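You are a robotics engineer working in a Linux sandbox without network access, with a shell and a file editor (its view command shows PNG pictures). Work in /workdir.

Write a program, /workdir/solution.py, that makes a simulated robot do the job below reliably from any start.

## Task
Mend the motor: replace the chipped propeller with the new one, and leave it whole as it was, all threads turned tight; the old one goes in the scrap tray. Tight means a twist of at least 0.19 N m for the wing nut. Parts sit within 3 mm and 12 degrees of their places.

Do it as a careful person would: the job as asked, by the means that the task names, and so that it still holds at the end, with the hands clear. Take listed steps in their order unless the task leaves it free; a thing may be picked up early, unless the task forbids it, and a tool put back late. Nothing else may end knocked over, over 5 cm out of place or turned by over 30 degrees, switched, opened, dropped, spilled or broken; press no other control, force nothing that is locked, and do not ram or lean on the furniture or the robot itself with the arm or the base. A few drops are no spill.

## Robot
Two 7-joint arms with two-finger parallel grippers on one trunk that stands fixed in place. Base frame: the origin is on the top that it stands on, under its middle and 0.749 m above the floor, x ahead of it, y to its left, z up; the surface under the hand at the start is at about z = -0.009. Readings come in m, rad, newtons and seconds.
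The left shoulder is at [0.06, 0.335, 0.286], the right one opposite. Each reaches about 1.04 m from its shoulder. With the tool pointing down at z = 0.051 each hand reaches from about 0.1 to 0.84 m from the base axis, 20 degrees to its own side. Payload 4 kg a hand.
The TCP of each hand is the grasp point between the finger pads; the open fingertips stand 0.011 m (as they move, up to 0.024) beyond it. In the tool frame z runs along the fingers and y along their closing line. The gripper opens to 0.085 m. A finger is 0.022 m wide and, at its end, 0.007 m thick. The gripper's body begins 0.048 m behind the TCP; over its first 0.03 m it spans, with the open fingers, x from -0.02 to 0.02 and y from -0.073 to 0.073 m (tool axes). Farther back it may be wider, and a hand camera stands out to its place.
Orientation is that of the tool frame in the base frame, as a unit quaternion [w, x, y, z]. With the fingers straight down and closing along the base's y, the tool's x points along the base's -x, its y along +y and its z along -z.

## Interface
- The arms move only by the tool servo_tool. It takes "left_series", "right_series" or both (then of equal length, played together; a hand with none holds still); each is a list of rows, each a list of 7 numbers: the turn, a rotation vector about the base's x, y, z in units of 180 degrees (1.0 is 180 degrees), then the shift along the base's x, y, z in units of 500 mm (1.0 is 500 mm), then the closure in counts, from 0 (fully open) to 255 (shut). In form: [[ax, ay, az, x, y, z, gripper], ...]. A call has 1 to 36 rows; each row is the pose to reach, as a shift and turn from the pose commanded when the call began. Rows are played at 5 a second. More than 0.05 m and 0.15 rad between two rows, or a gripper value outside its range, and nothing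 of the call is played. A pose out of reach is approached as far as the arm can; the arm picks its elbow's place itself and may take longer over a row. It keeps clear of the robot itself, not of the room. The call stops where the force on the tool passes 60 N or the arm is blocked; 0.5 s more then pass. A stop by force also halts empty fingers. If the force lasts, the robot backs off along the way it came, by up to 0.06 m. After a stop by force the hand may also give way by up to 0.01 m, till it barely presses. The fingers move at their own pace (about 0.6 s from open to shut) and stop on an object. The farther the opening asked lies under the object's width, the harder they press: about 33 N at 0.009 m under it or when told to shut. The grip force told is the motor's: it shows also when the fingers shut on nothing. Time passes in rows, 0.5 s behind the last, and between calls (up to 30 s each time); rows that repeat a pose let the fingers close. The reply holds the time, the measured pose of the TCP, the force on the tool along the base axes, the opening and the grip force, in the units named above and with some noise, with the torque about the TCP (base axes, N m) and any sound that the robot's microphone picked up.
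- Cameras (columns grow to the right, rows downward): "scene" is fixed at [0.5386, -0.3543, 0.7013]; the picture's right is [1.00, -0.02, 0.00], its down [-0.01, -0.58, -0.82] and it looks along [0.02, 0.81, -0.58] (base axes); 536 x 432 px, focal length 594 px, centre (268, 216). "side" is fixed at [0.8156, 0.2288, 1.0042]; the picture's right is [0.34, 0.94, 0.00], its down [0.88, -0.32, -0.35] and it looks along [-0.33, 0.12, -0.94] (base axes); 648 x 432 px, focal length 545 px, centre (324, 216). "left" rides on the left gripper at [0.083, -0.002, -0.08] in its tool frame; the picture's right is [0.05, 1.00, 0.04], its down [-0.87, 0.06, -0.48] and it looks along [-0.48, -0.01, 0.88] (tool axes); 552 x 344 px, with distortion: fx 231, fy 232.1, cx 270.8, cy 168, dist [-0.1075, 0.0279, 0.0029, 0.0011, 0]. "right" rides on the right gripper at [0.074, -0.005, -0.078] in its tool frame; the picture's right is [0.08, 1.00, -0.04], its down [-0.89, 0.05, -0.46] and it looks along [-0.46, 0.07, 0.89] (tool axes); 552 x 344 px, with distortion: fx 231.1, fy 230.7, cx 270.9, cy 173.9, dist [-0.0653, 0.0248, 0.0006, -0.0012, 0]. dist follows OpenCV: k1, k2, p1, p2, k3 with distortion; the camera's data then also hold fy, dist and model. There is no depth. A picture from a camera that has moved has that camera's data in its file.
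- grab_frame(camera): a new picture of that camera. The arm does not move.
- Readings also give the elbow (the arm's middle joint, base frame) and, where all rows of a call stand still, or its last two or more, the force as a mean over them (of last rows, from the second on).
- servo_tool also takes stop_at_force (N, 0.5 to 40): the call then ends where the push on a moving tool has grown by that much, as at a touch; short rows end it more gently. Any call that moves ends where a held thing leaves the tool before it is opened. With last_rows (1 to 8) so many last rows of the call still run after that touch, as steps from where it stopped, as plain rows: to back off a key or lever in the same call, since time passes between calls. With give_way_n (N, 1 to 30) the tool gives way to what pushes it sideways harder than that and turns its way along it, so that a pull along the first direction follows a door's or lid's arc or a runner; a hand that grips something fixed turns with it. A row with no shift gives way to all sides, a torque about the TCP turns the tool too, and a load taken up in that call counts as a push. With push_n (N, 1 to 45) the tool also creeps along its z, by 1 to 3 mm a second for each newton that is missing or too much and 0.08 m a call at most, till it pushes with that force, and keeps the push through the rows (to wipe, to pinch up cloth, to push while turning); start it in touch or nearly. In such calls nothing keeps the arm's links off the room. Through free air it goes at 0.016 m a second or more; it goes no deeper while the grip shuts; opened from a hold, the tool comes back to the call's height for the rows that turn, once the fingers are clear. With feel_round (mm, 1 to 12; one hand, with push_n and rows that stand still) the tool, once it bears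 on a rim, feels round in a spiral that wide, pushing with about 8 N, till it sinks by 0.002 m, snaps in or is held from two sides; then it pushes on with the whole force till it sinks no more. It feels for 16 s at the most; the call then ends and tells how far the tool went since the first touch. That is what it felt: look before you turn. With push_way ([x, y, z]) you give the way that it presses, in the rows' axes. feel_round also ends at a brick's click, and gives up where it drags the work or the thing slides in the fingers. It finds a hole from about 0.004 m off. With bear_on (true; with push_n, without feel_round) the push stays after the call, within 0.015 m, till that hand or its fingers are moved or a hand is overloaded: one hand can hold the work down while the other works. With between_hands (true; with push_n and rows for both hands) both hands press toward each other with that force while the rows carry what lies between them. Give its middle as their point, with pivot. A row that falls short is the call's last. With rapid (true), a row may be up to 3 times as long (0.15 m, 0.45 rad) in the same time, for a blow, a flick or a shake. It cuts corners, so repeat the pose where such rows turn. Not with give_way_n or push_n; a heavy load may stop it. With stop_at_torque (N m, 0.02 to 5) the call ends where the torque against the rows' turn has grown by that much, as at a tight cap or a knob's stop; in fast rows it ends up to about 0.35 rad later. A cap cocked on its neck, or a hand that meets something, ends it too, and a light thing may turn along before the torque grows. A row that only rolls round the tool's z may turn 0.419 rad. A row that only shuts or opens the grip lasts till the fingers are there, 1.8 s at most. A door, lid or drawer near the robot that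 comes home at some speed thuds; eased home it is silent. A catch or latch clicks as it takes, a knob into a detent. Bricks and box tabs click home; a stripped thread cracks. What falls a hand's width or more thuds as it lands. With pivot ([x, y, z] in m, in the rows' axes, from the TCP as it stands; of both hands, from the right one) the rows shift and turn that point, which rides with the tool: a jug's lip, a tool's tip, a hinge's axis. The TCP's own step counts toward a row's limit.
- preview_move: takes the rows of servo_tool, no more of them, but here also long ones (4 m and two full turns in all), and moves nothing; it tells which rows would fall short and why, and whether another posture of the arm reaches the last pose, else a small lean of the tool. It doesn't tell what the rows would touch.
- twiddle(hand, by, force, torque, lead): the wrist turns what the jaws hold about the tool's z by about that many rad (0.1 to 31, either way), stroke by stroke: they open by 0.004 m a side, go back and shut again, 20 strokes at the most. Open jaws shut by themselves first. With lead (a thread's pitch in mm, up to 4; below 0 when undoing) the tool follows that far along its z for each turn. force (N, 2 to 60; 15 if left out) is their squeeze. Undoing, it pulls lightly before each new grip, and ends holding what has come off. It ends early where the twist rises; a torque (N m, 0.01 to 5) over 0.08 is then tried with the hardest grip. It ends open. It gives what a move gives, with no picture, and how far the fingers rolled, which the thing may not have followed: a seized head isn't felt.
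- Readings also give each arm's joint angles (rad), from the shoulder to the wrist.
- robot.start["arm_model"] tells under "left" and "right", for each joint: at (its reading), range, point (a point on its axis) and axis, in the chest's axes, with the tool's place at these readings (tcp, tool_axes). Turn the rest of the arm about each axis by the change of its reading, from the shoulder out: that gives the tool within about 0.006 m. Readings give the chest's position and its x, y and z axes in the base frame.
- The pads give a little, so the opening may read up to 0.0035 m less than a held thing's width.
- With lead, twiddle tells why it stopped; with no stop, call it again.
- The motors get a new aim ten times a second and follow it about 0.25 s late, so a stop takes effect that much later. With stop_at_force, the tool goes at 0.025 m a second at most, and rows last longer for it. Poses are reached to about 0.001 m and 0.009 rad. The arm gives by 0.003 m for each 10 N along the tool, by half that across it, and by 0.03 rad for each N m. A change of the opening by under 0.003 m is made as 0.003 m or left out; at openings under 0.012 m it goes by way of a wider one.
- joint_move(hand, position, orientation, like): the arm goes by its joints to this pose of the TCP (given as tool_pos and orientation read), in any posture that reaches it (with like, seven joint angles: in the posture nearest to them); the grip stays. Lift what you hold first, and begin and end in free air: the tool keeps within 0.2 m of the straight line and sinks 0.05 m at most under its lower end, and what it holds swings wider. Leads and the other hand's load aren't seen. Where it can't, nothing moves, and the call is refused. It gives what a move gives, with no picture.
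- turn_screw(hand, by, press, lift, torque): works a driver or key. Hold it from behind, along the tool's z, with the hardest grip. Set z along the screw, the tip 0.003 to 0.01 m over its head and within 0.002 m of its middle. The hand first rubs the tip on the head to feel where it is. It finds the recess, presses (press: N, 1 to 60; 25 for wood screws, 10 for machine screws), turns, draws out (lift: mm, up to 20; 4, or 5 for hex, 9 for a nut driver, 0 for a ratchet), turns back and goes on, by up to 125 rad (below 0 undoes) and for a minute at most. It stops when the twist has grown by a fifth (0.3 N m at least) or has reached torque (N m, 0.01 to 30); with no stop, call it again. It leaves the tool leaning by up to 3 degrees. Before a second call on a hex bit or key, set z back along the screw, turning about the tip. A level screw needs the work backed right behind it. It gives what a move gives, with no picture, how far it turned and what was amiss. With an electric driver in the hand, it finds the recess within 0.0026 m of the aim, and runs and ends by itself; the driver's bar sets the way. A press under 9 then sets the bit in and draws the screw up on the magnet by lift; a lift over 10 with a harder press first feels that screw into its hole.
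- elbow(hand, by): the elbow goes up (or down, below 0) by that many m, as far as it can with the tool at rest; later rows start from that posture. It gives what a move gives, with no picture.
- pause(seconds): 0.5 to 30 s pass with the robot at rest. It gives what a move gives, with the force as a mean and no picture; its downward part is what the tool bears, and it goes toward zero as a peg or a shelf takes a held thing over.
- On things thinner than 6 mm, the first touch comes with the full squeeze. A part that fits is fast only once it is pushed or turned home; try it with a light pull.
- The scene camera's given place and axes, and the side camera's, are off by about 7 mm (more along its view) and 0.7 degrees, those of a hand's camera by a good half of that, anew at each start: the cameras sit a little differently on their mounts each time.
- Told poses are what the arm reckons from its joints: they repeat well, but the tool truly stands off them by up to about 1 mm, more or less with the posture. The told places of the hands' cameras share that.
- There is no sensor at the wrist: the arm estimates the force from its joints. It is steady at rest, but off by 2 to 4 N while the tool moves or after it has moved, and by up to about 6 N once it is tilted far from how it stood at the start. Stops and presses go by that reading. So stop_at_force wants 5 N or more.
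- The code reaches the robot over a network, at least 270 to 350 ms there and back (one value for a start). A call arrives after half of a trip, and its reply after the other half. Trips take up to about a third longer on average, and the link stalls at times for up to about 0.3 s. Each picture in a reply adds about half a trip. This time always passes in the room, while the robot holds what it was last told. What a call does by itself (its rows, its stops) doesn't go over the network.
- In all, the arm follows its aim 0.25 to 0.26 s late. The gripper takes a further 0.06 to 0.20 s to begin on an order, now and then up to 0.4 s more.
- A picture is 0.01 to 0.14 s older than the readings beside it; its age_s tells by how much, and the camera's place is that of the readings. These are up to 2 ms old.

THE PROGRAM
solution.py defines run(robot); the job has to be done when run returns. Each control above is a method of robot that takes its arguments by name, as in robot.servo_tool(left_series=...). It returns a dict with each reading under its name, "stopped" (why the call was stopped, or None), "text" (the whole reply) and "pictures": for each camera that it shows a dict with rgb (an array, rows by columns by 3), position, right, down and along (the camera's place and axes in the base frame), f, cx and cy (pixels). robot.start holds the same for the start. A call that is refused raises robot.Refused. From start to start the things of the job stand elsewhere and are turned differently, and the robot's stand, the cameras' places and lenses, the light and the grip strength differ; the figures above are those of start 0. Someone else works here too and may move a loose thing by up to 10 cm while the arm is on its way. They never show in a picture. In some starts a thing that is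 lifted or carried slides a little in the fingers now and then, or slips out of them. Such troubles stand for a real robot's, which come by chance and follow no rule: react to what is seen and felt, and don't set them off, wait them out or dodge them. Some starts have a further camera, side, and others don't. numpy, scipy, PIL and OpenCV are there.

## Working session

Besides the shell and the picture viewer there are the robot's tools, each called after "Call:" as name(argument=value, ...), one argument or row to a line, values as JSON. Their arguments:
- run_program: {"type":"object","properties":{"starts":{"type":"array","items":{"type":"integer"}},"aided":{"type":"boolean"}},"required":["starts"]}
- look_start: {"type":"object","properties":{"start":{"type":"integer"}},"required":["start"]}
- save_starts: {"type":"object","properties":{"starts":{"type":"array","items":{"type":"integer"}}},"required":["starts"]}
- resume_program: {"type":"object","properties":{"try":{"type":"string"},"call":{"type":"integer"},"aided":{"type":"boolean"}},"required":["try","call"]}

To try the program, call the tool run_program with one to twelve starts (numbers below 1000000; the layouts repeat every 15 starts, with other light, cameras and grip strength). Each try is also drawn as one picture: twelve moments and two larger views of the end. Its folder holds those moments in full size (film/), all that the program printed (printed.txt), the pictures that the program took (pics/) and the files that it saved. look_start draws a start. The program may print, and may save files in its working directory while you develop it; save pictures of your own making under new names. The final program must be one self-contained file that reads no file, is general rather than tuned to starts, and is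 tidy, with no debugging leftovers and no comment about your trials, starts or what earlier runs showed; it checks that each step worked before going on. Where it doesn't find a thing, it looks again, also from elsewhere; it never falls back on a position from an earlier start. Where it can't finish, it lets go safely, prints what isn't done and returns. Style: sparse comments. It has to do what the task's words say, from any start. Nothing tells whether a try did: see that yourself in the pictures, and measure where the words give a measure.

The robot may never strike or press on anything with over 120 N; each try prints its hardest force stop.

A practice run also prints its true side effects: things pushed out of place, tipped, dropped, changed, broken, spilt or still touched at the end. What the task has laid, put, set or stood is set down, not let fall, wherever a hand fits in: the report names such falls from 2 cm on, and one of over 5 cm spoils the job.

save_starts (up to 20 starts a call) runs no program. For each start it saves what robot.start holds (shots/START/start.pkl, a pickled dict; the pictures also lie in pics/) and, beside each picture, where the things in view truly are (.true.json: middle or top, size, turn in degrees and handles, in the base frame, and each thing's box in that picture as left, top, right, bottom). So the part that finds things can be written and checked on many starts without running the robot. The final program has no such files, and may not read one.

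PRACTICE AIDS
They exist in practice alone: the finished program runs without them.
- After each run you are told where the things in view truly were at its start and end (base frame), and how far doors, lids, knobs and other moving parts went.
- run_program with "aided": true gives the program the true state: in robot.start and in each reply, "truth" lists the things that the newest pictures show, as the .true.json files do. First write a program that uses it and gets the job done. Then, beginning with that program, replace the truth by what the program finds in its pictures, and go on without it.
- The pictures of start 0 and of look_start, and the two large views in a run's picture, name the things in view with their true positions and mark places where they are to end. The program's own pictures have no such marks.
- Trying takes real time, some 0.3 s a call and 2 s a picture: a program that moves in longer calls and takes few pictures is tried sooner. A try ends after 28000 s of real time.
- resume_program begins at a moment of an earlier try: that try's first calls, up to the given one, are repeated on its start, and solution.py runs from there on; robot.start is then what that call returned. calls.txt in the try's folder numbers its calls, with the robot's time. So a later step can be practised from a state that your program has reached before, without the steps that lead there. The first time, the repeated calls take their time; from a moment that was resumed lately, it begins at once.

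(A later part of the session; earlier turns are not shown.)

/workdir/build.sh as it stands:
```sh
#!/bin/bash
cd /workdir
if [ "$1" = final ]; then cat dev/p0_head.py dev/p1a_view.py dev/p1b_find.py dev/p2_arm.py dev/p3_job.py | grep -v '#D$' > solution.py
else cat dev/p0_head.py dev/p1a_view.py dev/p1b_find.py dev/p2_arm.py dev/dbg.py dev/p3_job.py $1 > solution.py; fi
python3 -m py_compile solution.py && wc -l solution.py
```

```bash
cd /workdir && sed -n 431,860p dev/p3_job.py
```

```text
            R = rz(turn_vector(part.pose.R @ was.R.T)[2]) @ R
        return part.pose.p - R @ grip.p, R

    def reach_for(self, part, grip, spare):
        """Bring the fingers round a part and ease them up to it; False if they meet something else."""
        arm, girth = self.arm, part.across(grip.R)
        p, R = hand_pose(part.levelled, grip)
        self.go_over(p - 0.11 * R[:, 2], R, width=girth + spare)
        for back in (0.11, 0.055, 0) if R[2, 2] > -0.9 else (0.055, 0):
            p, R = self.follow(part, grip, R)
            stopped = arm.move(p - back * R[:, 2], R, speed=0.025, stop_at_force=10 if back else 8)
            show(arm, 'reach')  #D
            if stopped and np.linalg.norm(arm.p - p) > 0.003:
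                return False
        if not stopped:
            arm.settle(*self.follow(part, grip, R), 0.0007)
        arm.play([(*arm.aim, girth + slack) for slack in (0.007, 0.0035, 0)])
        show(arm, 'eased')  #D
        if arm.opening > girth + 0.0035:
            arm.jaws(girth + spare)
            return False
        return True

    def drag_out(self, part):
        """Draw a part that is hemmed in away from the things about, with the shut fingertips on its top."""
        middle, obstacles = part.pose.p, self.obstacles
        top, walls = middle + part.stand(-part.pose.R) * UP, obstacles[obstacles[:, 2] > self.ground(middle)]
        way = max(ring(1, 0), key=lambda way: np.linalg.norm(middle + 0.02 * way - walls, axis=1).min())
        turns = [tool(yaw, lean) for yaw in np.arange(24) * PI / 12 for lean in np.linspace(-1, 0.6, 9)]
        p, R = min(((top - R @ [-0.009 * np.clip(5 * R[2, 0], -1, 1), 0, tip_length(0)], R) for R in turns),
                   key=lambda pose: self.strain(*pose) + self.hindrance(*pose, 0.012))
        self.go_over(p - 0.11 * R[:, 2], R, width=0)
        legs = (self.go(p + 0.004 * UP - back * R[:, 2], R, speed=0.025, stop_at_force=8) for back in (0.11, 0))
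        if not any(legs) and self.lower(p - 0.022 * UP, R):
            self.go(self.arm.p - 0.0015 * UP, R, speed=0.02)
            self.go(self.arm.aim[0] + 0.055 * way, R, speed=0.02, stop_at_force=12)
        self.go(self.arm.p - 0.095 * R[:, 2], speed=0.12, rest=0)
        self.find(part)

    def pick_up(self, part, goals):
        """Take a part from where it lies, trying other grips where one is blocked or the part sticks."""
        arm, blocked = self.arm, []
        for attempt in range(9):
            if len(blocked) == 2 + attempt // 3 and part.shape is not PROPELLER:
                self.drag_out(part)
                blocked = []
            if tilt_of(part.pose) > 0.6:
                goals = () if part.shape is PROPELLER else self.bench_goals(part)
            grip, tight = self.choose_grip(part, goals, blocked), blocked or span(part.pose.p, self.shaft) < 0.13
            try:
                reached = self.reach_for(part, grip, 0.012 if tight else 0.024)
                blocked.append((arm.R[:, 1], self.bench - 0.01 if reached else arm.tips))
                if reached and self.close_on(part, grip):
                    if self.go(arm.p - 0.012 * arm.R[:, 2], speed=0.025, rest=0, stop_at_force=15):
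                        self.let_go()
                self.held or log('   BLOCKED at', round((blocked[-1][1] - self.bench) * 1e3, 1))  #D
            finally:
                self.go(arm.p - 0.095 * arm.R[:, 2], speed=0.12, rest=0)
            if self.held:
                return
            self.find(part)
        raise Failed(f"the {part.name} could not be picked up")

    def turn_over(self, part):
        """Have the other hand take the held propeller by a blade, roll it over and give it back."""
        helper, middle = self.helper, at([0.42, 0], self.bench + 0.38)
        above = at(self.arm.p, middle[2])
        offered = rz(bearing(helper.shoulder - middle)) @ turn([0, -PI / 4, 0])
        _, pose = self.easiest([Pose(middle, offered @ R) for R in EITHER_WAY], self.grip)
        self.go(above)
        self.go(*hand_pose(pose, self.grip))
        self.regard()
        p, R = hand_pose(pose, self.grip)
        self.go(p, R, speed=0.025)
        pinch, clear = (middle + out * offered[:, 0] for out in (0.078, 0.15))
        try:
            helper.move(clear, offered @ BY_BLADE, width=0.04)
            show(helper, 'helper')  #D
            helper.move(pinch, speed=0.04)
            helper.jaws(0)
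            show(helper, 'helper'); self.look()  #D
            if helper.opening < 0.001:
                raise Failed(f"the {part.name} could not be turned over")
            self.let_go()
            self.go(p - 0.06 * R[:, 2])
            helper.spin(pinch, offered @ BY_BLADE @ rz(PI))
            show(helper, 'helper')  #D
            part.pose = pose = Pose(middle, pose.R @ turn([PI, 0, 0]))
            self.go(p, speed=0.025, stop_at_force=10)
            if not self.close_on(part, grip_on(pose, p, R)):
                raise Lost
        finally:
            helper.jaws(0.04)
            helper.move(clear)
            helper.step_aside()
            show(helper, 'helper')  #D
        self.regard()
        self.go(above, tool(self.arm.mid_yaw(above)))

    def fetch(self, part, goals):
        """Take a part for the shaft; one that is tumbled or hemmed in is first set right on the open bench."""
        for _ in range(6):
            self.pick_up(part, goals)
            if part.fits_in(self.grip):
                return self.turn_over(part) if self.grip.R[2, 2] > 0 else None
            self.park(part)
        raise Failed(f"the {part.name} cannot be set the right way up")

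    def work_round(self, p, R, push, radius, twist=0.0):
        """Circle round the line through p with a light push along it, to free a part that catches on the shaft."""
        centre = at(p, self.arm.p[2] + push)
        angles = np.linspace(0, 2 * PI, 25 if twist else 9)
        self.arm.play([(centre + radius * heading(a), rz(twist * np.sin(a)) @ R) for a in angles] + [(centre, R)])
        show(self.arm, 'WORKED')  #D
        self.check_hold()

    def draw_up(self, p, R):
        """Slide the held part up and off the shaft."""
        for attempt in range(8):
            if not self.go(at(p, self.bench + CARRY), R, speed=0.025, stop_at_force=8 + 4 * attempt):
                return
            self.work_round(p, R, 0.0025, 0.001 + 0.0002 * attempt)
        raise Failed(f"the {self.held.name} does not come off the shaft")

    def pull_off(self, part, goals):
        grip = self.choose_grip(part, goals)
        p, R = hand_pose(part.pose, grip)
        self.go_over(p, R, width=part.width + 0.022)
        self.go(p + 0.025 * UP, R, speed=0.08)
        self.arm.settle(p + 0.025 * UP, R, 0.001)
        self.go(p, R, speed=0.02, stop_at_force=8)
        if self.arm.p[2] > p[2] + 0.002 or not self.close_on(part, grip):
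            raise Lost
        self.draw_up(p, R)

    def set_down(self, goal, within):
        """Lower the held part into a pose until it bears; False if it does not bear close to it."""
        self.go(*hand_pose(Pose(goal.p + 0.035 * UP, goal.R), self.grip), speed=0.12)
        self.regard()
        p, R = hand_pose(goal, self.grip)
        self.go(p + 0.03 * UP, R, speed=0.05)
        if self.lower(p - 0.02 * UP, R) and self.arm.p[2] < p[2] + within:
            self.let_go()
        self.rise()
        return not self.held

    def bench_goals(self, part):
        """Poses for a part on the bare bench near the motor, within easy reach and clear of the other things."""
        def distance(p):
            return np.linalg.norm((self.grid - p)[..., :2], axis=2)

        clear = self.free
        for other in {self.nut, self.washer, self.old, self.new} - {part}:
            clear = np.minimum(clear, distance(other.pose.p) - max(other.radius, 0.03))
        away, out = distance(self.shaft), distance(self.arm.shoulder)
        cost = np.where((away > 0.13) & (out > 0.28) & (out < 0.66) & (clear > max(part.radius, 0.025)),
                        away + 0.3 * np.abs(self.grid[..., 1]) - 5 * np.minimum(clear, 0.06), np.inf)
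        if np.isinf(cost.min()):
            raise Failed("there is no free place on the bench")
        spot = self.grid[np.unravel_index(np.argmin(cost), cost.shape)]
        # On its side, its top has to point where the hand can lean to stand it up.
        best = sorted(ALL_ROUND, key=lambda way: self.strain(spot + 0.022 * UP, tool(way, 0.7)))[:3]
        turns = [rz(way) @ turn([0, tilt, 0]) @ rz(spin) for tilt, ways in ((PI / 2, best), (0.45, ALL_ROUND))
                 for way in ways for spin in (-PI / 2, PI / 2)]
        turns += [rz(yaw) @ face for yaw in ALL_ROUND for face in turns_of(1, [0, PI])]
        return [Pose(spot + part.stand(R) * UP, R) for R in turns]

    def looks_bare(self, spot):
        image, valid, _ = self.look_past().plan(spot, 0.025, CELL)
        valid = ndimage.binary_erosion(valid, iterations=2, border_value=1)
        log('spot', spot.round(3), 'clear', self.free[self.cells(spot)], 'valid', valid.mean(), valid.any() and np.mean(valid & ~bare_bench(image, valid)))  #D
        return not valid.any() or np.mean(valid & ~bare_bench(image, valid)) < 0.1

    def park(self, part):
        for _ in range(5):
            _, goal = self.easiest(self.bench_goals(part), self.grip)
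            spot = at(goal.p, self.bench)
            self.go_over(*hand_pose(goal, self.grip))
            if self.looks_bare(spot) and self.set_down(goal, 0.01):
                part.pose = part.settled(goal)
                return
            self.free = np.minimum(self.free, np.linalg.norm(self.grid - spot, axis=2) - 0.03)
        raise Failed(f"the {part.name} could not be set down")

    # The steps of the job

    def transfer(self, part, put, goals=()):
        """Take a part and put it somewhere; look for it and begin again if it does not end there."""
        keep(self, put.__name__.strip("<>") + '_' + part.name)  #D
        for _ in range(6):
            with suppress(Lost):
                log('== take', part.name)  #D
                if not self.is_mounted(part):
                    (self.pick_up if put in (self.park, self.scrap) else self.fetch)(part, goals)
                elif part is self.nut:
                    self.undo_nut()
                else:
                    self.pull_off(part, goals)
                log('== put', part.name)  #D
                put(part)
                if self.still_there(part):
                    return
            print(f"The {part.name} is not where it should be; looking for it.")
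            keep(self, 'drop%d' % self.arm.reply['time'])  #D
            self.find(part)
        raise Failed(f"the {part.name} keeps getting away")

    def tray_goals(self):
        p = at(self.tray.p, self.ground(self.tray.p) + self.old.half)
        return [Pose(p, self.tray.R @ rz(PI / 2) @ R) for R in EITHER_WAY]

    def shaft_goals(self, part):
        yaws = yaw_of(self.motor) + (np.array([0, PI]) if part.shape is PROPELLER else ALL_ROUND)
        return [Pose(self.shaft + part.seat * UP, rz(yaw)) for yaw in yaws]

    def scrap(self, part):
        for _ in range(4):
            _, goal = self.easiest(self.tray_goals(), self.grip)
            self.go_over(*hand_pose(goal, self.grip))
            tray = fit(TRAY, [self.look_past()], self.tray, LEVEL)
            saw('tray', 'scrap tray', tray)  #D
            if tray.score > 0.18 and span(tray.p, self.tray.p) < 0.01 and self.set_down(goal, 0.005):
                part.pose = goal
                return
            self.tray = self.search(self.tray_in, self.tray.p, "scrap tray")
        raise Failed("the chipped propeller could not be set down in the tray")

    def onto_shaft(self, goal):
        """Bring the held part down over the shaft's end; returns the hand's pose for the goal, and if it is on."""
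        arm, part = self.arm, self.held
        self.go_over(*hand_pose(goal, self.grip))
        self.regard()
        p, R = hand_pose(goal, self.grip)
        end = p[2] + SHAFT_END + part.half - part.seat
        entered = end - (0.001 if part is self.nut else 0.0035)
        self.go(at(p, end + 0.008), R, speed=0.04)
        arm.settle(at(p, end + 0.008), R)
        self.lower(p - 0.006 * UP, R)
        log('past end', part.name, round((end - arm.p[2]) * 1e3, 1))  #D
        if arm.p[2] > entered:
            self.work_round(p, R, -0.002, 0.0012)
            self.lower(p - 0.006 * UP, R)
        if arm.p[2] > entered:
            arm.play([arm.aim] * 3, push_n=10, feel_round=5, push_way=[0, 0, -1])
            show(self.arm, 'FEEL')  #D
            p = at(arm.p, p[2]) if arm.p[2] < entered else p
            self.lower(p - 0.006 * UP, R)
        return p, R, arm.p[2] < entered

    def mount(self, part):
        """Slide the held part down to its seat; if it will not go, set it aside to be gripped afresh."""
        _, goal = self.easiest(self.shaft_goals(part), self.grip)
        p, R, entered = self.onto_shaft(goal)
        for attempt in range(6 * entered):
            held = self.held_pose()
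            felt = held.p[2] - goal.p[2]
            if felt < 0.012:
                seen = self.on_shaft(part, [self.look()], [rz(yaw_of(held))], [part.seat + felt / 2])
                saw('mounted', part.name, seen); log('over seat', round((seen.p[2] - goal.p[2]) * 1e3, 1), round((held.p[2] - goal.p[2]) * 1e3, 1))  #D
                if seen.p[2] - goal.p[2] < (0.003 if felt < 0.002 else 0.002):
                    part.pose = goal
                    self.let_go()
                    return self.rise()
            on_pin = felt < 0.012 and part is self.new
            self.work_round(p, R, -0.0025, 0.001 + 0.0002 * attempt, 0.08 * attempt * on_pin)
            self.lower(p - 0.006 * UP, R, 7 + 3 * attempt)
        self.draw_up(p, R)
        self.park(part)
        raise Lost

    def wing_yaw(self, nut, roll):
        """The hand's yaw for gripping the nut by its wing tips, as near to a roll of the wrist as may be."""
        wanted = self.arm.mid_yaw(nut.p) + roll
        return wanted + wrap(yaw_of(nut) + PI / 2 - wanted, PI)

    def grip_wings(self, roll):
        """Take the nut on the shaft by its wing tips."""
        nut, grip = self.nut, Pose(self.nut.depth * UP, tool(PI / 2).T)
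        for _ in range(3):
            pose = Pose(at(self.shaft, nut.pose.p[2]), self.slant @ rz(self.wing_yaw(nut.pose, roll) - PI / 2))
            p, R = hand_pose(pose, grip)
            if np.linalg.norm(self.arm.p - p) > 0.006:
                self.go_over(p, R, width=nut.width + 0.018)
                self.go(p, R, speed=0.025, stop_at_force=8)
            else:
                self.arm.spin(p, R)
            self.arm.settle(p, R, 0.001)
            if self.close_on(nut, grip):
                nut.pose = pose
                return
            self.rise()
            self.see_nut()
        raise Failed("the wing nut cannot be gripped")

    def see_nut(self):
        """Check on the nut on the shaft; returns how far it stands over its seat."""
        nut = self.nut
        for _ in range(2):
            seen = self.on_shaft(nut, [self.look()], rz(yaw_of(nut.pose)) @ turns_of(6), [nut.pose.p[2] - self.bench])
            saw('nut', 'wing nut', seen); log('   height', round((nut.pose.p[2] - self.bench - nut.seat) * 1e3, 1), 'seen', round((seen.p[2] - self.bench - nut.seat) * 1e3, 1))  #D
            if seen.score > 0.4:
                nut.pose = Pose((nut.pose.p + seen.p) / 2, seen.R)
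                return nut.pose.p[2] - self.bench - nut.seat
            self.rise()
        raise Lost

    def turn_nut(self, angle, step, **options):
        """Turn the held nut about the shaft, following its thread; True if the turn was stopped."""
        p, R = self.nut.pose[:2]
        angles = np.linspace(0, angle, int(np.ceil(abs(angle) / step)) + 1)[1:]
        stopped = self.arm.play([hand_pose(Pose(p + PITCH * a / (2 * PI) * UP, R @ rz(a)), self.grip)
                                 for a in [*angles, angle]], **options)
        show(self.arm, 'turned')  #D
        if stopped:
            angle += wrap(yaw_of(self.held_pose()) - bearing((R @ rz(angle))[:, 0]) + angle / 2) - angle / 2
        self.nut.pose = Pose(p + PITCH * angle / (2 * PI) * UP, R @ rz(angle))
        return bool(stopped)

    def nut_is_fast(self):
        """Try the held nut with a light pull."""
        p, R = hand_pose(self.nut.pose, self.grip)
        z = self.arm.p[2]
        self.go(at(p, z + 0.0035), R, speed=0.01)
        log('   pulled', round((self.arm.p[2] - z) * 1e3, 1))  #D
        if self.arm.p[2] > z + 0.0007:
            return False
        self.go(at(p, z), R, speed=0.04, rest=0)
        return True

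    def undo_nut(self):
        height = self.nut.pose.p[2] - self.bench - self.nut.seat
        for _ in range(24):
            self.grip_wings(-1.0)
            self.turn_nut(PI / 2 - self.arm.roll_now(), 0.38)
            if height > 0.005 and not self.nut_is_fast():
                return self.draw_up(*self.arm.aim)
            self.let_go()
            height = self.see_nut()
        raise Failed("the wing nut does not come off")

    def start_nut(self, nut):
        """Set the held nut on the shaft, its wings along the blades, and turn it until the thread holds it."""
        yaw = self.wing_yaw(self.motor, 1.1)
        for attempt in range(5):
            R = self.slant @ rz(bearing((tool(yaw) @ self.grip.R)[:, 0]))
            self.onto_shaft(Pose(self.shaft + nut.seat * UP, R))
            nut.pose = Pose(self.shaft if attempt % 2 == 0 else self.held_pose().p, R)
            stroke = -2.4 - self.arm.roll_now()
            for _ in range(2):
                nut.pose = Pose(at(nut.pose.p, self.held_pose().p[2] - 0.002), nut.pose.R)
                self.turn_nut(stroke / 2, 0.14, stop_at_torque=0.45)
            if self.nut_is_fast():
                nut.pose = Pose(at(self.shaft, self.held_pose().p[2]), nut.pose.R)
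                return self.let_go()
            yaw = self.arm.mid_yaw(self.shaft) + 2.4
        raise Failed("the wing nut does not take the thread")

    def let_go_of_twist(self):
        """The twist that the hand had on the nut, from what is lost of it on letting go."""
        before = self.arm.read("moment")[2]
        self.let_go()
        log('   twist', round(before - self.arm.read("moment")[2], 2))  #D
        return before - self.arm.read("moment")[2]

    def screw_on(self, nut):
        """Run the nut down by half turns, then tighten it in small steps until it no longer follows."""
        self.start_nut(nut)
        twist, height = 0.0, self.see_nut()
        for _ in range(40):
            snug, before = twist > 0.16, yaw_of(nut.pose)
            step, torque = (0.1, 0.27) if height < 0.0025 else (0.38, 0.45)
            self.grip_wings(max(self.arm.roll_now(), -0.5) if snug else 1.0)
            if snug or self.turn_nut(-PI / 2 - self.arm.roll_now(), step, stop_at_torque=torque):
                self.turn_nut(-0.1, 0.035)
            twist, height = self.let_go_of_twist(), self.see_nut()
            if snug and twist > 0.33 and height < 0.0025 and wrap(before - yaw_of(nut.pose), PI) < 0.05:
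                print(f"The wing nut stands against a twist of {twist:.2f} N m.")
                return self.rise()
        raise Failed("the wing nut does not get tight")

    def check_tray(self):
        self.go(at(self.old.pose.p, self.bench + 0.25))
        if not self.still_there(self.old):
            self.find(self.old)
            self.tray = self.search(self.tray_in, self.tray.p, "scrap tray")
        if not footprint(self.old.pose.p, self.tray, 0.035, 0.04):
            self.transfer(self.old, self.scrap, self.tray_goals())

    def withdraw(self):
        """Leave the work with an empty hand; what it holds is set down, or left on the shaft if it sticks there."""
        arm = self.arm
        with suppress(Failed, self.robot.Refused):
            if self.held and not self.go(at(arm.p, self.bench + CARRY), speed=0.025, stop_at_force=10):
                self.park(self.held)
        with suppress(self.robot.Refused):
            if self.held:
                arm.move(at(arm.p, self.bench), speed=0.02, stop_at_force=7)
                self.let_go()
            arm.move(at(arm.p, max(arm.p[2], 0.3)), speed=0.05)

    def steps(self):
        nut, washer, old, new = self.nut, self.washer, self.old, self.new
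        return [("find the motor", self.survey),
                ("take off the wing nut", lambda: self.transfer(nut, self.park)),
                ("take off the washer", lambda: self.transfer(washer, self.park)),
                ("scrap the chipped propeller", lambda: self.transfer(old, self.scrap, self.tray_goals())),
                ("fit the new propeller", lambda: self.transfer(new, self.mount, self.shaft_goals(new))),
                ("fit the washer", lambda: self.transfer(washer, self.mount, self.shaft_goals(washer))),
                ("screw the wing nut tight", lambda: self.transfer(nut, self.screw_on)),
                ("check the scrap tray", self.check_tray)]


def run(robot):
    job = Job(robot)
    steps = job.steps()
    try:
        while steps:
            steps[0][1]()
            steps.pop(0)
        print("The propeller is replaced and the wing nut is tight.")
    except Exception as error:
        print(f"Stopped: {error}. Not done: {', '.join(name for name, _ in steps)}.")
    job.withdraw()
```

```bash
cd /workdir && ./build.sh final && cp solution.py dev/final_082.py && awk 'length>120' solution.py | wc -l && grep -n "log(\|show(\|saw(\|keep(\|shot(\|truth\|open(" solution.py; python3 -m pyflakes solution.py 2>&1 | head; grep -n "#" solution.py
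```

```text
1448 solution.py
0
143:    return np.log((rgb[..., 0] + 12) / (np.maximum(rgb[..., 1], 0.8 * rgb[..., 2]) + 12))
147:    return np.log((rgb[..., 1] + 12) / (rgb[..., 2] + 12))
479:    logs = np.log(cv2.GaussianBlur(image, (0, 0), 0.8) + 12)
python3.13: No module named pyflakes
286:# Heights over the bench of the propeller's seat, the washer's, the nut's and the shaft's end.
676:# The room that knuckles, wrist and camera sweep on the way in, in the tool frame, and points round it all.
681:# Points on the motor, with the blades along x: its leg, clamp, board, fin, body, blades and shaft.
729:    # Seeing
786:        # The fingertips on the wings give the height, which the pictures leave open.
910:    # Gripping and carrying
943:        # Leaning fingers reach down to a flat washer with their lower corners only.
1199:        # On its side, its top has to point where the hand can lean to stand it up.
1222:    # The steps of the job
```

Call:
run_program(
  starts=[1012,1013,1014,1015,1016,1017,1018,1019,1020,1021,1022,1023],
  aided=false,
)

```text
start 1012: the program ran to its end; ended at 558 s after 282 calls; force stops 0; side effects: none; picture: runs/082_start1012/film.png
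truly, at the start (base frame, m): new propeller middle [0.492, 0.188, 0.012], turned -152.0 degrees; zinc anode washer middle [0.468, 0.384, 0.104], turned 47.0 degrees; wing nut middle [0.468, 0.384, 0.119], turned 47.0 degrees; chipped propeller middle [0.468, 0.384, 0.082], turned 47.0 degrees; scrap tray top [0.585, 0.554, -0.001], turned 60.0 degrees; leaflet middle [0.315, 0.633, 0.128], turned 57.0 degrees; scrap tray middle [0.585, 0.554, 0.006], turned 60.0 degrees; yellow plug middle [0.071, 0.143, 0.003], turned 106.0 degrees
truly, at the end (base frame, m): new propeller middle [0.468, 0.383, 0.082], turned -133.0 degrees; zinc anode washer middle [0.468, 0.384, 0.104], turned 32.0 degrees; wing nut middle [0.468, 0.384, 0.119], turned -134.0 degrees; chipped propeller middle [0.584, 0.555, 0.016], turned -30.0 degrees; scrap tray top [0.585, 0.554, -0.001], turned 60.0 degrees; scrap tray middle [0.585, 0.554, 0.006], turned 60.0 degrees; leaflet middle [0.315, 0.633, 0.128], turned 57.0 degrees
The wing nut stands against a twist of 0.84 N m.
The propeller is replaced and the wing nut is tight.

start 1013: the program ran to its end; ended at 535 s after 266 calls; force stops 0; side effects: none; picture: runs/082_start1013/film.png
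truly, at the start (base frame, m): new propeller middle [0.339, 0.211, 0.009], turned 15.0 degrees; zinc anode washer middle [0.498, 0.416, 0.1], turned 48.0 degrees; wing nut middle [0.498, 0.416, 0.118], turned -72.0 degrees; chipped propeller middle [0.498, 0.416, 0.079], turned 48.0 degrees; scrap tray top [0.606, 0.558, -0.005], turned 53.0 degrees; leaflet middle [0.209, 0.585, 0.124], turned 54.0 degrees; scrap tray middle [0.606, 0.558, 0.003], turned 53.0 degrees
truly, at the end (base frame, m): new propeller middle [0.498, 0.416, 0.079], turned 48.0 degrees; zinc anode washer middle [0.498, 0.416, 0.1], turned 145.0 degrees; wing nut middle [0.498, 0.416, 0.115], turned -134.0 degrees; chipped propeller middle [0.606, 0.556, 0.013], turned -37.0 degrees; scrap tray top [0.606, 0.558, -0.005], turned 53.0 degrees; scrap tray middle [0.606, 0.558, 0.003], turned 53.0 degrees
The wing nut stands against a twist of 0.67 N m.
The propeller is replaced and the wing nut is tight.

start 1014: the program ran to its end; ended at 692 s after 329 calls; force stops 0; side effects: none; picture: runs/082_start1014/film.png
truly, at the start (base frame, m): new propeller middle [0.247, 0.198, 0.012], turned 92.0 degrees; zinc anode washer middle [0.437, 0.33, 0.104], turned 47.0 degrees; wing nut middle [0.437, 0.33, 0.121], turned 86.0 degrees; chipped propeller middle [0.437, 0.33, 0.082], turned 47.0 degrees; scrap tray top [0.554, 0.49, -0.001], turned 31.0 degrees; leaflet middle [0.228, 0.601, 0.128], turned 30.0 degrees; scrap tray middle [0.554, 0.49, 0.006], turned 31.0 degrees
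truly, at the end (base frame, m): new propeller middle [0.437, 0.33, 0.082], turned -133.0 degrees; zinc anode washer middle [0.438, 0.33, 0.104], turned -169.0 degrees; wing nut middle [0.437, 0.33, 0.119], turned -135.0 degrees; chipped propeller middle [0.552, 0.493, 0.016], turned 121.0 degrees; scrap tray top [0.554, 0.49, -0.001], turned 31.0 degrees; scrap tray middle [0.554, 0.49, 0.006], turned 31.0 degrees; leaflet middle [0.228, 0.601, 0.128], turned 30.0 degrees
The washer is not where it should be; looking for it.
The washer is not where it should be; looking for it.
The wing nut is not where it should be; looking for it.
The wing nut stands against a twist of 0.63 N m.
The propeller is replaced and the wing nut is tight.

start 1015: the program ran to its end; ended at 570 s after 279 calls; force stops 0; side effects: none; picture: runs/082_start1015/film.png
truly, at the start (base frame, m): new propeller middle [0.252, 0.343, 0.007], turned -7.0 degrees; zinc anode washer middle [0.484, 0.414, 0.099], turned 49.0 degrees; wing nut middle [0.484, 0.414, 0.114], turned 49.0 degrees; chipped propeller middle [0.484, 0.414, 0.077], turned 49.0 degrees; scrap tray top [0.604, 0.547, -0.006], turned 43.0 degrees; leaflet middle [0.36, 0.69, 0.123], turned 52.0 degrees; scrap tray middle [0.604, 0.547, 0.001], turned 43.0 degrees
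truly, at the end (base frame, m): new propeller middle [0.483, 0.414, 0.077], turned 49.0 degrees; zinc anode washer middle [0.483, 0.414, 0.099], turned 55.0 degrees; wing nut middle [0.484, 0.414, 0.114], turned -132.0 degrees; chipped propeller middle [0.604, 0.546, 0.011], turned -46.0 degrees; scrap tray top [0.604, 0.547, -0.006], turned 43.0 degrees; scrap tray middle [0.604, 0.547, 0.001], turned 43.0 degrees; leaflet middle [0.36, 0.69, 0.123], turned 52.0 degrees
The wing nut stands against a twist of 0.73 N m.
The propeller is replaced and the wing nut is tight.

start 1016: the program ran to its end; ended at 755 s after 333 calls; force stops 0; side effects: none; picture: runs/082_start1016/film.png
truly, at the start (base frame, m): new propeller middle [0.158, -0.123, 0.015], turned 176.0 degrees; zinc anode washer middle [0.23, -0.372, 0.107], turned -84.0 degrees; wing nut middle [0.23, -0.372, 0.122], turned -84.0 degrees; chipped propeller middle [0.23, -0.372, 0.085], turned -84.0 degrees; scrap tray top [0.275, -0.565, 0.002], turned -93.0 degrees; leaflet middle [0.516, -0.246, 0.131], turned -80.0 degrees; yellow plug middle [0.367, 0.099, 0.006], turned -104.0 degrees; scrap tray middle [0.275, -0.565, 0.009], turned -93.0 degrees
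truly, at the end (base frame, m): new propeller middle [0.23, -0.373, 0.085], turned 96.0 degrees; zinc anode washer middle [0.231, -0.373, 0.107], turned -99.0 degrees; wing nut middle [0.23, -0.372, 0.122], turned -85.0 degrees; chipped propeller middle [0.281, -0.565, 0.019], turned -3.0 degrees; scrap tray top [0.275, -0.565, 0.002], turned -93.0 degrees; scrap tray middle [0.275, -0.565, 0.009], turned -93.0 degrees; leaflet middle [0.518, -0.246, 0.131], turned -80.0 degrees
The wing nut is not where it should be; looking for it.
The wing nut stands against a twist of 0.54 N m.
The propeller is replaced and the wing nut is tight.

start 1017: the program ran to its end; ended at 552 s after 265 calls; force stops 0; side effects: none; picture: runs/082_start1017/film.png
truly, at the start (base frame, m): new propeller middle [0.289, 0.248, 0.011], turned -62.0 degrees; zinc anode washer middle [0.429, 0.416, 0.103], turned 51.0 degrees; wing nut middle [0.429, 0.416, 0.12], turned -42.0 degrees; chipped propeller middle [0.429, 0.416, 0.081], turned 51.0 degrees; scrap tray top [0.548, 0.584, -0.003], turned 38.0 degrees; scrap tray middle [0.548, 0.584, 0.005], turned 38.0 degrees; leaflet middle [0.175, 0.644, 0.127], turned 49.0 degrees
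truly, at the end (base frame, m): new propeller middle [0.43, 0.416, 0.081], turned 50.0 degrees; zinc anode washer middle [0.43, 0.417, 0.103], turned 11.0 degrees; wing nut middle [0.429, 0.416, 0.118], turned -131.0 degrees; chipped propeller middle [0.548, 0.582, 0.015], turned 128.0 degrees; scrap tray top [0.548, 0.584, -0.003], turned 38.0 degrees; scrap tray middle [0.548, 0.584, 0.005], turned 38.0 degrees; leaflet middle [0.175, 0.644, 0.127], turned 49.0 degrees
The wing nut stands against a twist of 0.74 N m.
The propeller is replaced and the wing nut is tight.

start 1018: the program ran to its end; ended at 584 s after 275 calls; force stops 0; side effects: none; picture: runs/082_start1018/film.png
truly, at the start (base frame, m): new propeller middle [0.35, 0.271, 0.008], turned -32.0 degrees; zinc anode washer middle [0.512, 0.374, 0.1], turned 45.0 degrees; wing nut middle [0.512, 0.374, 0.115], turned 45.0 degrees; chipped propeller middle [0.512, 0.374, 0.078], turned 45.0 degrees; scrap tray top [0.64, 0.497, -0.005], turned 52.0 degrees; leaflet middle [0.309, 0.563, 0.124], turned 50.0 degrees; scrap tray middle [0.64, 0.497, 0.002], turned 52.0 degrees; yellow plug middle [0.091, 0.188, -0.001], turned 27.0 degrees
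truly, at the end (base frame, m): new propeller middle [0.512, 0.374, 0.078], turned 45.0 degrees; zinc anode washer middle [0.513, 0.375, 0.1], turned 8.0 degrees; wing nut middle [0.512, 0.374, 0.115], turned -137.0 degrees; chipped propeller middle [0.64, 0.496, 0.012], turned -38.0 degrees; scrap tray top [0.64, 0.497, -0.005], turned 52.0 degrees; scrap tray middle [0.64, 0.497, 0.002], turned 52.0 degrees; leaflet middle [0.309, 0.563, 0.124], turned 50.0 degrees
The wing nut stands against a twist of 0.60 N m.
The propeller is replaced and the wing nut is tight.

start 1019: the program ran to its end; ended at 647 s after 313 calls; force stops 0; side effects: none; picture: runs/082_start1019/film.png
truly, at the start (base frame, m): new propeller middle [0.305, 0.239, 0.01], turned 150.0 degrees; zinc anode washer middle [0.524, 0.398, 0.101], turned 44.0 degrees; wing nut middle [0.524, 0.398, 0.117], turned 44.0 degrees; chipped propeller middle [0.524, 0.398, 0.08], turned 44.0 degrees; scrap tray top [0.664, 0.549, -0.004], turned 52.0 degrees; leaflet middle [0.288, 0.587, 0.125], turned 35.0 degrees; yellow plug middle [0.059, 0.207, 0.001], turned 65.0 degrees
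truly, at the end (base frame, m): new propeller middle [0.524, 0.398, 0.08], turned -136.0 degrees; zinc anode washer middle [0.524, 0.398, 0.101], turned 21.0 degrees; wing nut middle [0.524, 0.398, 0.117], turned -152.0 degrees; chipped propeller middle [0.663, 0.549, 0.014], turned -38.0 degrees; scrap tray top [0.664, 0.549, -0.004], turned 52.0 degrees; scrap tray middle [0.664, 0.549, 0.004], turned 52.0 degrees; leaflet middle [0.288, 0.587, 0.125], turned 35.0 degrees
The new propeller is not where it should be; looking for it.
The wing nut stands against a twist of 0.68 N m.
The propeller is replaced and the wing nut is tight.

start 1020: the program ran to its end; ended at 583 s after 290 calls; force stops 0; side effects: none; picture: runs/082_start1020/film.png
truly, at the start (base frame, m): new propeller middle [0.381, 0.322, 0.008], turned -70.0 degrees; zinc anode washer middle [0.505, 0.412, 0.099], turned 46.0 degrees; wing nut middle [0.505, 0.412, 0.114], turned 46.0 degrees; chipped propeller middle [0.505, 0.412, 0.078], turned 46.0 degrees; scrap tray top [0.649, 0.559, -0.006], turned 54.0 degrees; leaflet middle [0.399, 0.677, 0.123], turned 47.0 degrees; scrap tray middle [0.649, 0.559, 0.002], turned 54.0 degrees
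truly, at the end (base frame, m): new propeller middle [0.504, 0.411, 0.078], turned 46.0 degrees; zinc anode washer middle [0.505, 0.411, 0.099], turned 3.0 degrees; wing nut middle [0.505, 0.412, 0.114], turned -135.0 degrees; chipped propeller middle [0.649, 0.558, 0.012], turned -35.0 degrees; scrap tray top [0.649, 0.559, -0.006], turned 54.0 degrees; scrap tray middle [0.649, 0.559, 0.002], turned 54.0 degrees; leaflet middle [0.399, 0.677, 0.123], turned 47.0 degrees
The wing nut stands against a twist of 0.75 N m.
The propeller is replaced and the wing nut is tight.

start 1021: the program ran to its end; ended at 549 s after 271 calls; force stops 0; side effects: none; picture: runs/082_start1021/film.png
truly, at the start (base frame, m): new propeller middle [0.288, 0.158, 0.009], turned -179.0 degrees; zinc anode washer middle [0.444, 0.307, 0.1], turned 44.0 degrees; wing nut middle [0.444, 0.307, 0.117], turned -48.0 degrees; chipped propeller middle [0.444, 0.307, 0.079], turned 44.0 degrees; scrap tray top [0.601, 0.43, -0.005], turned 26.0 degrees; leaflet middle [0.257, 0.589, 0.124], turned 49.0 degrees; scrap tray middle [0.601, 0.43, 0.003], turned 26.0 degrees
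truly, at the end (base frame, m): new propeller middle [0.444, 0.307, 0.079], turned -136.0 degrees; zinc anode washer middle [0.444, 0.307, 0.1], turned 57.0 degrees; wing nut middle [0.444, 0.307, 0.116], turned -138.0 degrees; chipped propeller middle [0.601, 0.432, 0.013], turned -64.0 degrees; scrap tray top [0.601, 0.43, -0.005], turned 26.0 degrees; scrap tray middle [0.601, 0.43, 0.003], turned 26.0 degrees; leaflet middle [0.257, 0.589, 0.124], turned 49.0 degrees
The wing nut stands against a twist of 0.81 N m.
The propeller is replaced and the wing nut is tight.

start 1022: the program ran to its end; ended at 780 s after 370 calls; force stops 0; side effects: none; picture: runs/082_start1022/film.png
truly, at the start (base frame, m): new propeller middle [0.257, 0.358, 0.008], turned 137.0 degrees; zinc anode washer middle [0.467, 0.462, 0.1], turned 50.0 degrees; wing nut middle [0.467, 0.462, 0.118], turned -19.0 degrees; chipped propeller middle [0.467, 0.462, 0.078], turned 50.0 degrees; scrap tray top [0.575, 0.6, -0.005], turned 31.0 degrees; leaflet middle [0.225, 0.701, 0.124], turned 56.0 degrees; scrap tray middle [0.575, 0.6, 0.002], turned 31.0 degrees
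truly, at the end (base frame, m): new propeller middle [0.466, 0.462, 0.078], turned -130.0 degrees; zinc anode washer middle [0.467, 0.462, 0.1], turned 70.0 degrees; wing nut middle [0.467, 0.462, 0.115], turned 49.0 degrees; chipped propeller middle [0.574, 0.601, 0.012], turned 121.0 degrees; scrap tray top [0.575, 0.6, -0.005], turned 31.0 degrees; scrap tray middle [0.575, 0.6, 0.002], turned 31.0 degrees; leaflet middle [0.225, 0.701, 0.124], turned 56.0 degrees
The new propeller is not where it should be; looking for it.
The wing nut is not where it should be; looking for it.
The wing nut is not where it should be; looking for it.
The wing nut stands against a twist of 0.91 N m.
The propeller is replaced and the wing nut is tight.

start 1023: the program ran to its end; ended at 632 s after 292 calls; force stops 0; side effects: none; picture: runs/082_start1023/film.png
truly, at the start (base frame, m): new propeller middle [0.281, 0.29, 0.011], turned -41.0 degrees; zinc anode washer middle [0.5, 0.37, 0.103], turned 44.0 degrees; wing nut middle [0.5, 0.37, 0.118], turned 44.0 degrees; chipped propeller middle [0.5, 0.37, 0.081], turned 44.0 degrees; scrap tray top [0.621, 0.512, -0.002], turned 33.0 degrees; leaflet middle [0.36, 0.656, 0.127], turned 31.0 degrees; scrap tray middle [0.621, 0.512, 0.005], turned 33.0 degrees; yellow plug middle [0.066, 0.166, 0.002], turned 86.0 degrees
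truly, at the end (base frame, m): new propeller middle [0.5, 0.369, 0.081], turned 44.0 degrees; zinc anode washer middle [0.501, 0.37, 0.103], turned 60.0 degrees; wing nut middle [0.443, 0.288, 0.005], turned 47.0 degrees; chipped propeller middle [0.621, 0.511, 0.015], turned -57.0 degrees; scrap tray top [0.621, 0.512, -0.002], turned 33.0 degrees; scrap tray middle [0.621, 0.512, 0.005], turned 33.0 degrees; leaflet middle [0.36, 0.656, 0.127], turned 31.0 degrees
The wing nut is not where it should be; looking for it.
The wing nut is not where it should be; looking for it.
The wing nut is not where it should be; looking for it.
The wing nut is not where it should be; looking for it.
The wing nut is not where it should be; looking for it.
The wing nut is not where it should be; looking for it.
Stopped: the wing nut keeps getting away. Not done: screw the wing nut tight, check the scrap tray.
```

```bash
cd /workdir && ls runs/082_start1023 runs/082_start1023/pics | head -120; sed -n 150,300p runs/082_start1023/calls.txt | cut -c1-220
```

```text
runs/082_start1023:
calls.txt
film
film.png
pics
printed.txt
solution.py

runs/082_start1023/pics:
000_left.json
000_left.png
000_right.json
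000_right.png
000_scene.json
000_scene.png
000_side.json
000_side.png
010_left.json
010_left.png
013_left.json
013_left.png
016_left.json
016_left.png
018_left.json
018_left.png
021_left.json
021_left.png
023_left.json
023_left.png
026_left.json
026_left.png
028_left.json
028_left.png
041_left.json
041_left.png
048_left.json
048_left.png
054_left.json
054_left.png
061_left.json
061_left.png
067_left.json
067_left.png
073_left.json
073_left.png
080_left.json
080_left.png
088_left.json
088_left.png
098_left.json
098_left.png
109_left.json
109_left.png
117_left.json
117_left.png
126_left.json
126_left.png
135_left.json
135_left.png
137_left.json
137_left.png
143_left.json
143_left.png
151_left.json
151_left.png
153_left.json
153_left.png
159_left.json
159_left.png
167_left.json
167_left.png
169_left.json
169_left.png
175_left.json
175_left.png
177_left.json
177_left.png
179_left.json
179_left.png
181_left.json
181_left.png
190_left.json
190_left.png
199_left.json
199_left.png
202_left.json
202_left.png
205_left.json
205_left.png
207_left.json
207_left.png
209_left.json
209_left.png
217_left.json
217_left.png
223_left.json
223_left.png
226_left.json
226_left.png
228_left.json
228_left.png
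231_left.json
231_left.png
233_left.json
233_left.png
239_left.json
239_left.png
242_left.json
242_left.png
244_left.json
244_left.png
247_left.json
247_left.png
249_left.json
249_left.png
252_left.json
252_left.png
258_left.json
258_left.png
260_left.json
150 301.4 s servo_tool
151 303.1 s servo_tool
152 304.5 s servo_tool
153 306.5 s servo_tool
154 308.1 s servo_tool
155 311.8 s servo_tool
156 312.1 s grab_frame
157 314.1 s servo_tool
158 315.3 s servo_tool
159 316.5 s servo_tool
160 317.7 s servo_tool
161 321.5 s servo_tool
162 324.3 s servo_tool
163 328.3 s servo_tool
164 328.6 s grab_frame
165 330.0 s servo_tool
166 332.5 s servo_tool
167 332.8 s grab_frame
168 336.4 s servo_tool
169 336.7 s grab_frame
170 342.0 s servo_tool
171 342.3 s grab_frame
172 345.8 s servo_tool
173 346.1 s grab_frame
174 347.9 s servo_tool
175 349.0 s servo_tool
176 350.4 s servo_tool
177 352.4 s servo_tool
178 354.0 s servo_tool
179 356.6 s servo_tool
180 356.9 s grab_frame
181 358.8 s servo_tool
182 360.0 s servo_tool
183 361.2 s servo_tool
184 362.3 s servo_tool
185 366.3 s servo_tool
186 366.6 s grab_frame
187 367.9 s servo_tool
188 369.9 s servo_tool
189 370.1 s grab_frame
190 372.9 s servo_tool
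191 373.2 s grab_frame
192 378.4 s servo_tool
193 378.7 s grab_frame
194 382.2 s servo_tool
195 382.5 s grab_frame
196 384.6 s servo_tool
197 386.4 s servo_tool
198 387.6 s servo_tool
199 389.2 s servo_tool
200 393.6 s servo_tool
201 393.9 s grab_frame
202 398.6 s servo_tool
203 398.9 s grab_frame
204 403.8 s servo_tool
205 404.1 s grab_frame
206 409.1 s servo_tool
207 412.8 s servo_tool
208 413.1 s grab_frame
209 418.6 s servo_tool
210 418.9 s grab_frame
211 422.4 s servo_tool
212 422.7 s grab_frame
213 424.8 s servo_tool
214 426.6 s servo_tool
215 428.2 s servo_tool
216 429.8 s servo_tool
217 433.8 s servo_tool
218 434.1 s grab_frame
219 438.8 s servo_tool
220 439.1 s grab_frame
221 444.0 s servo_tool
222 444.3 s grab_frame
223 451.1 s servo_tool
224 457.5 s servo_tool
225 457.8 s grab_frame
226 463.3 s servo_tool
227 463.6 s grab_frame
228 467.0 s servo_tool
229 467.2 s grab_frame
230 469.4 s servo_tool
231 471.2 s servo_tool
232 472.8 s servo_tool
233 474.3 s servo_tool
234 478.3 s servo_tool
235 478.6 s grab_frame
236 483.5 s servo_tool
237 483.8 s grab_frame
238 488.7 s servo_tool
239 489.0 s grab_frame
240 495.7 s servo_tool
241 502.1 s servo_tool
242 502.4 s grab_frame
243 507.9 s servo_tool
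244 508.2 s grab_frame
245 511.6 s servo_tool
246 511.8 s grab_frame
247 513.9 s servo_tool
248 515.7 s servo_tool
249 517.1 s servo_tool
250 518.7 s servo_tool
251 522.7 s servo_tool
252 523.0 s grab_frame
253 527.7 s servo_tool
254 528.0 s grab_frame
255 532.9 s servo_tool
256 533.2 s grab_frame
257 540.0 s servo_tool
258 546.5 s servo_tool
259 546.8 s grab_frame
260 552.3 s servo_tool
261 552.6 s grab_frame
262 556.0 s servo_tool
263 556.2 s grab_frame
264 558.4 s servo_tool
265 560.2 s servo_tool
266 561.8 s servo_tool
267 563.3 s servo_tool
268 567.3 s servo_tool
269 567.6 s grab_frame
270 572.3 s servo_tool
271 572.6 s grab_frame
272 577.5 s servo_tool
273 577.8 s grab_frame
274 584.7 s servo_tool
275 591.1 s servo_tool
276 591.4 s grab_frame
277 596.9 s servo_tool
278 597.2 s grab_frame
279 600.7 s servo_tool
280 601.1 s grab_frame
281 603.2 s servo_tool
282 605.0 s servo_tool
283 606.4 s servo_tool
284 608.0 s servo_tool
285 612.0 s servo_tool
286 612.3 s grab_frame
287 617.0 s servo_tool
288 617.3 s grab_frame
289 622.0 s servo_tool
290 622.3 s grab_frame
291 629.1 s servo_tool
292 631.9 s servo_tool
```

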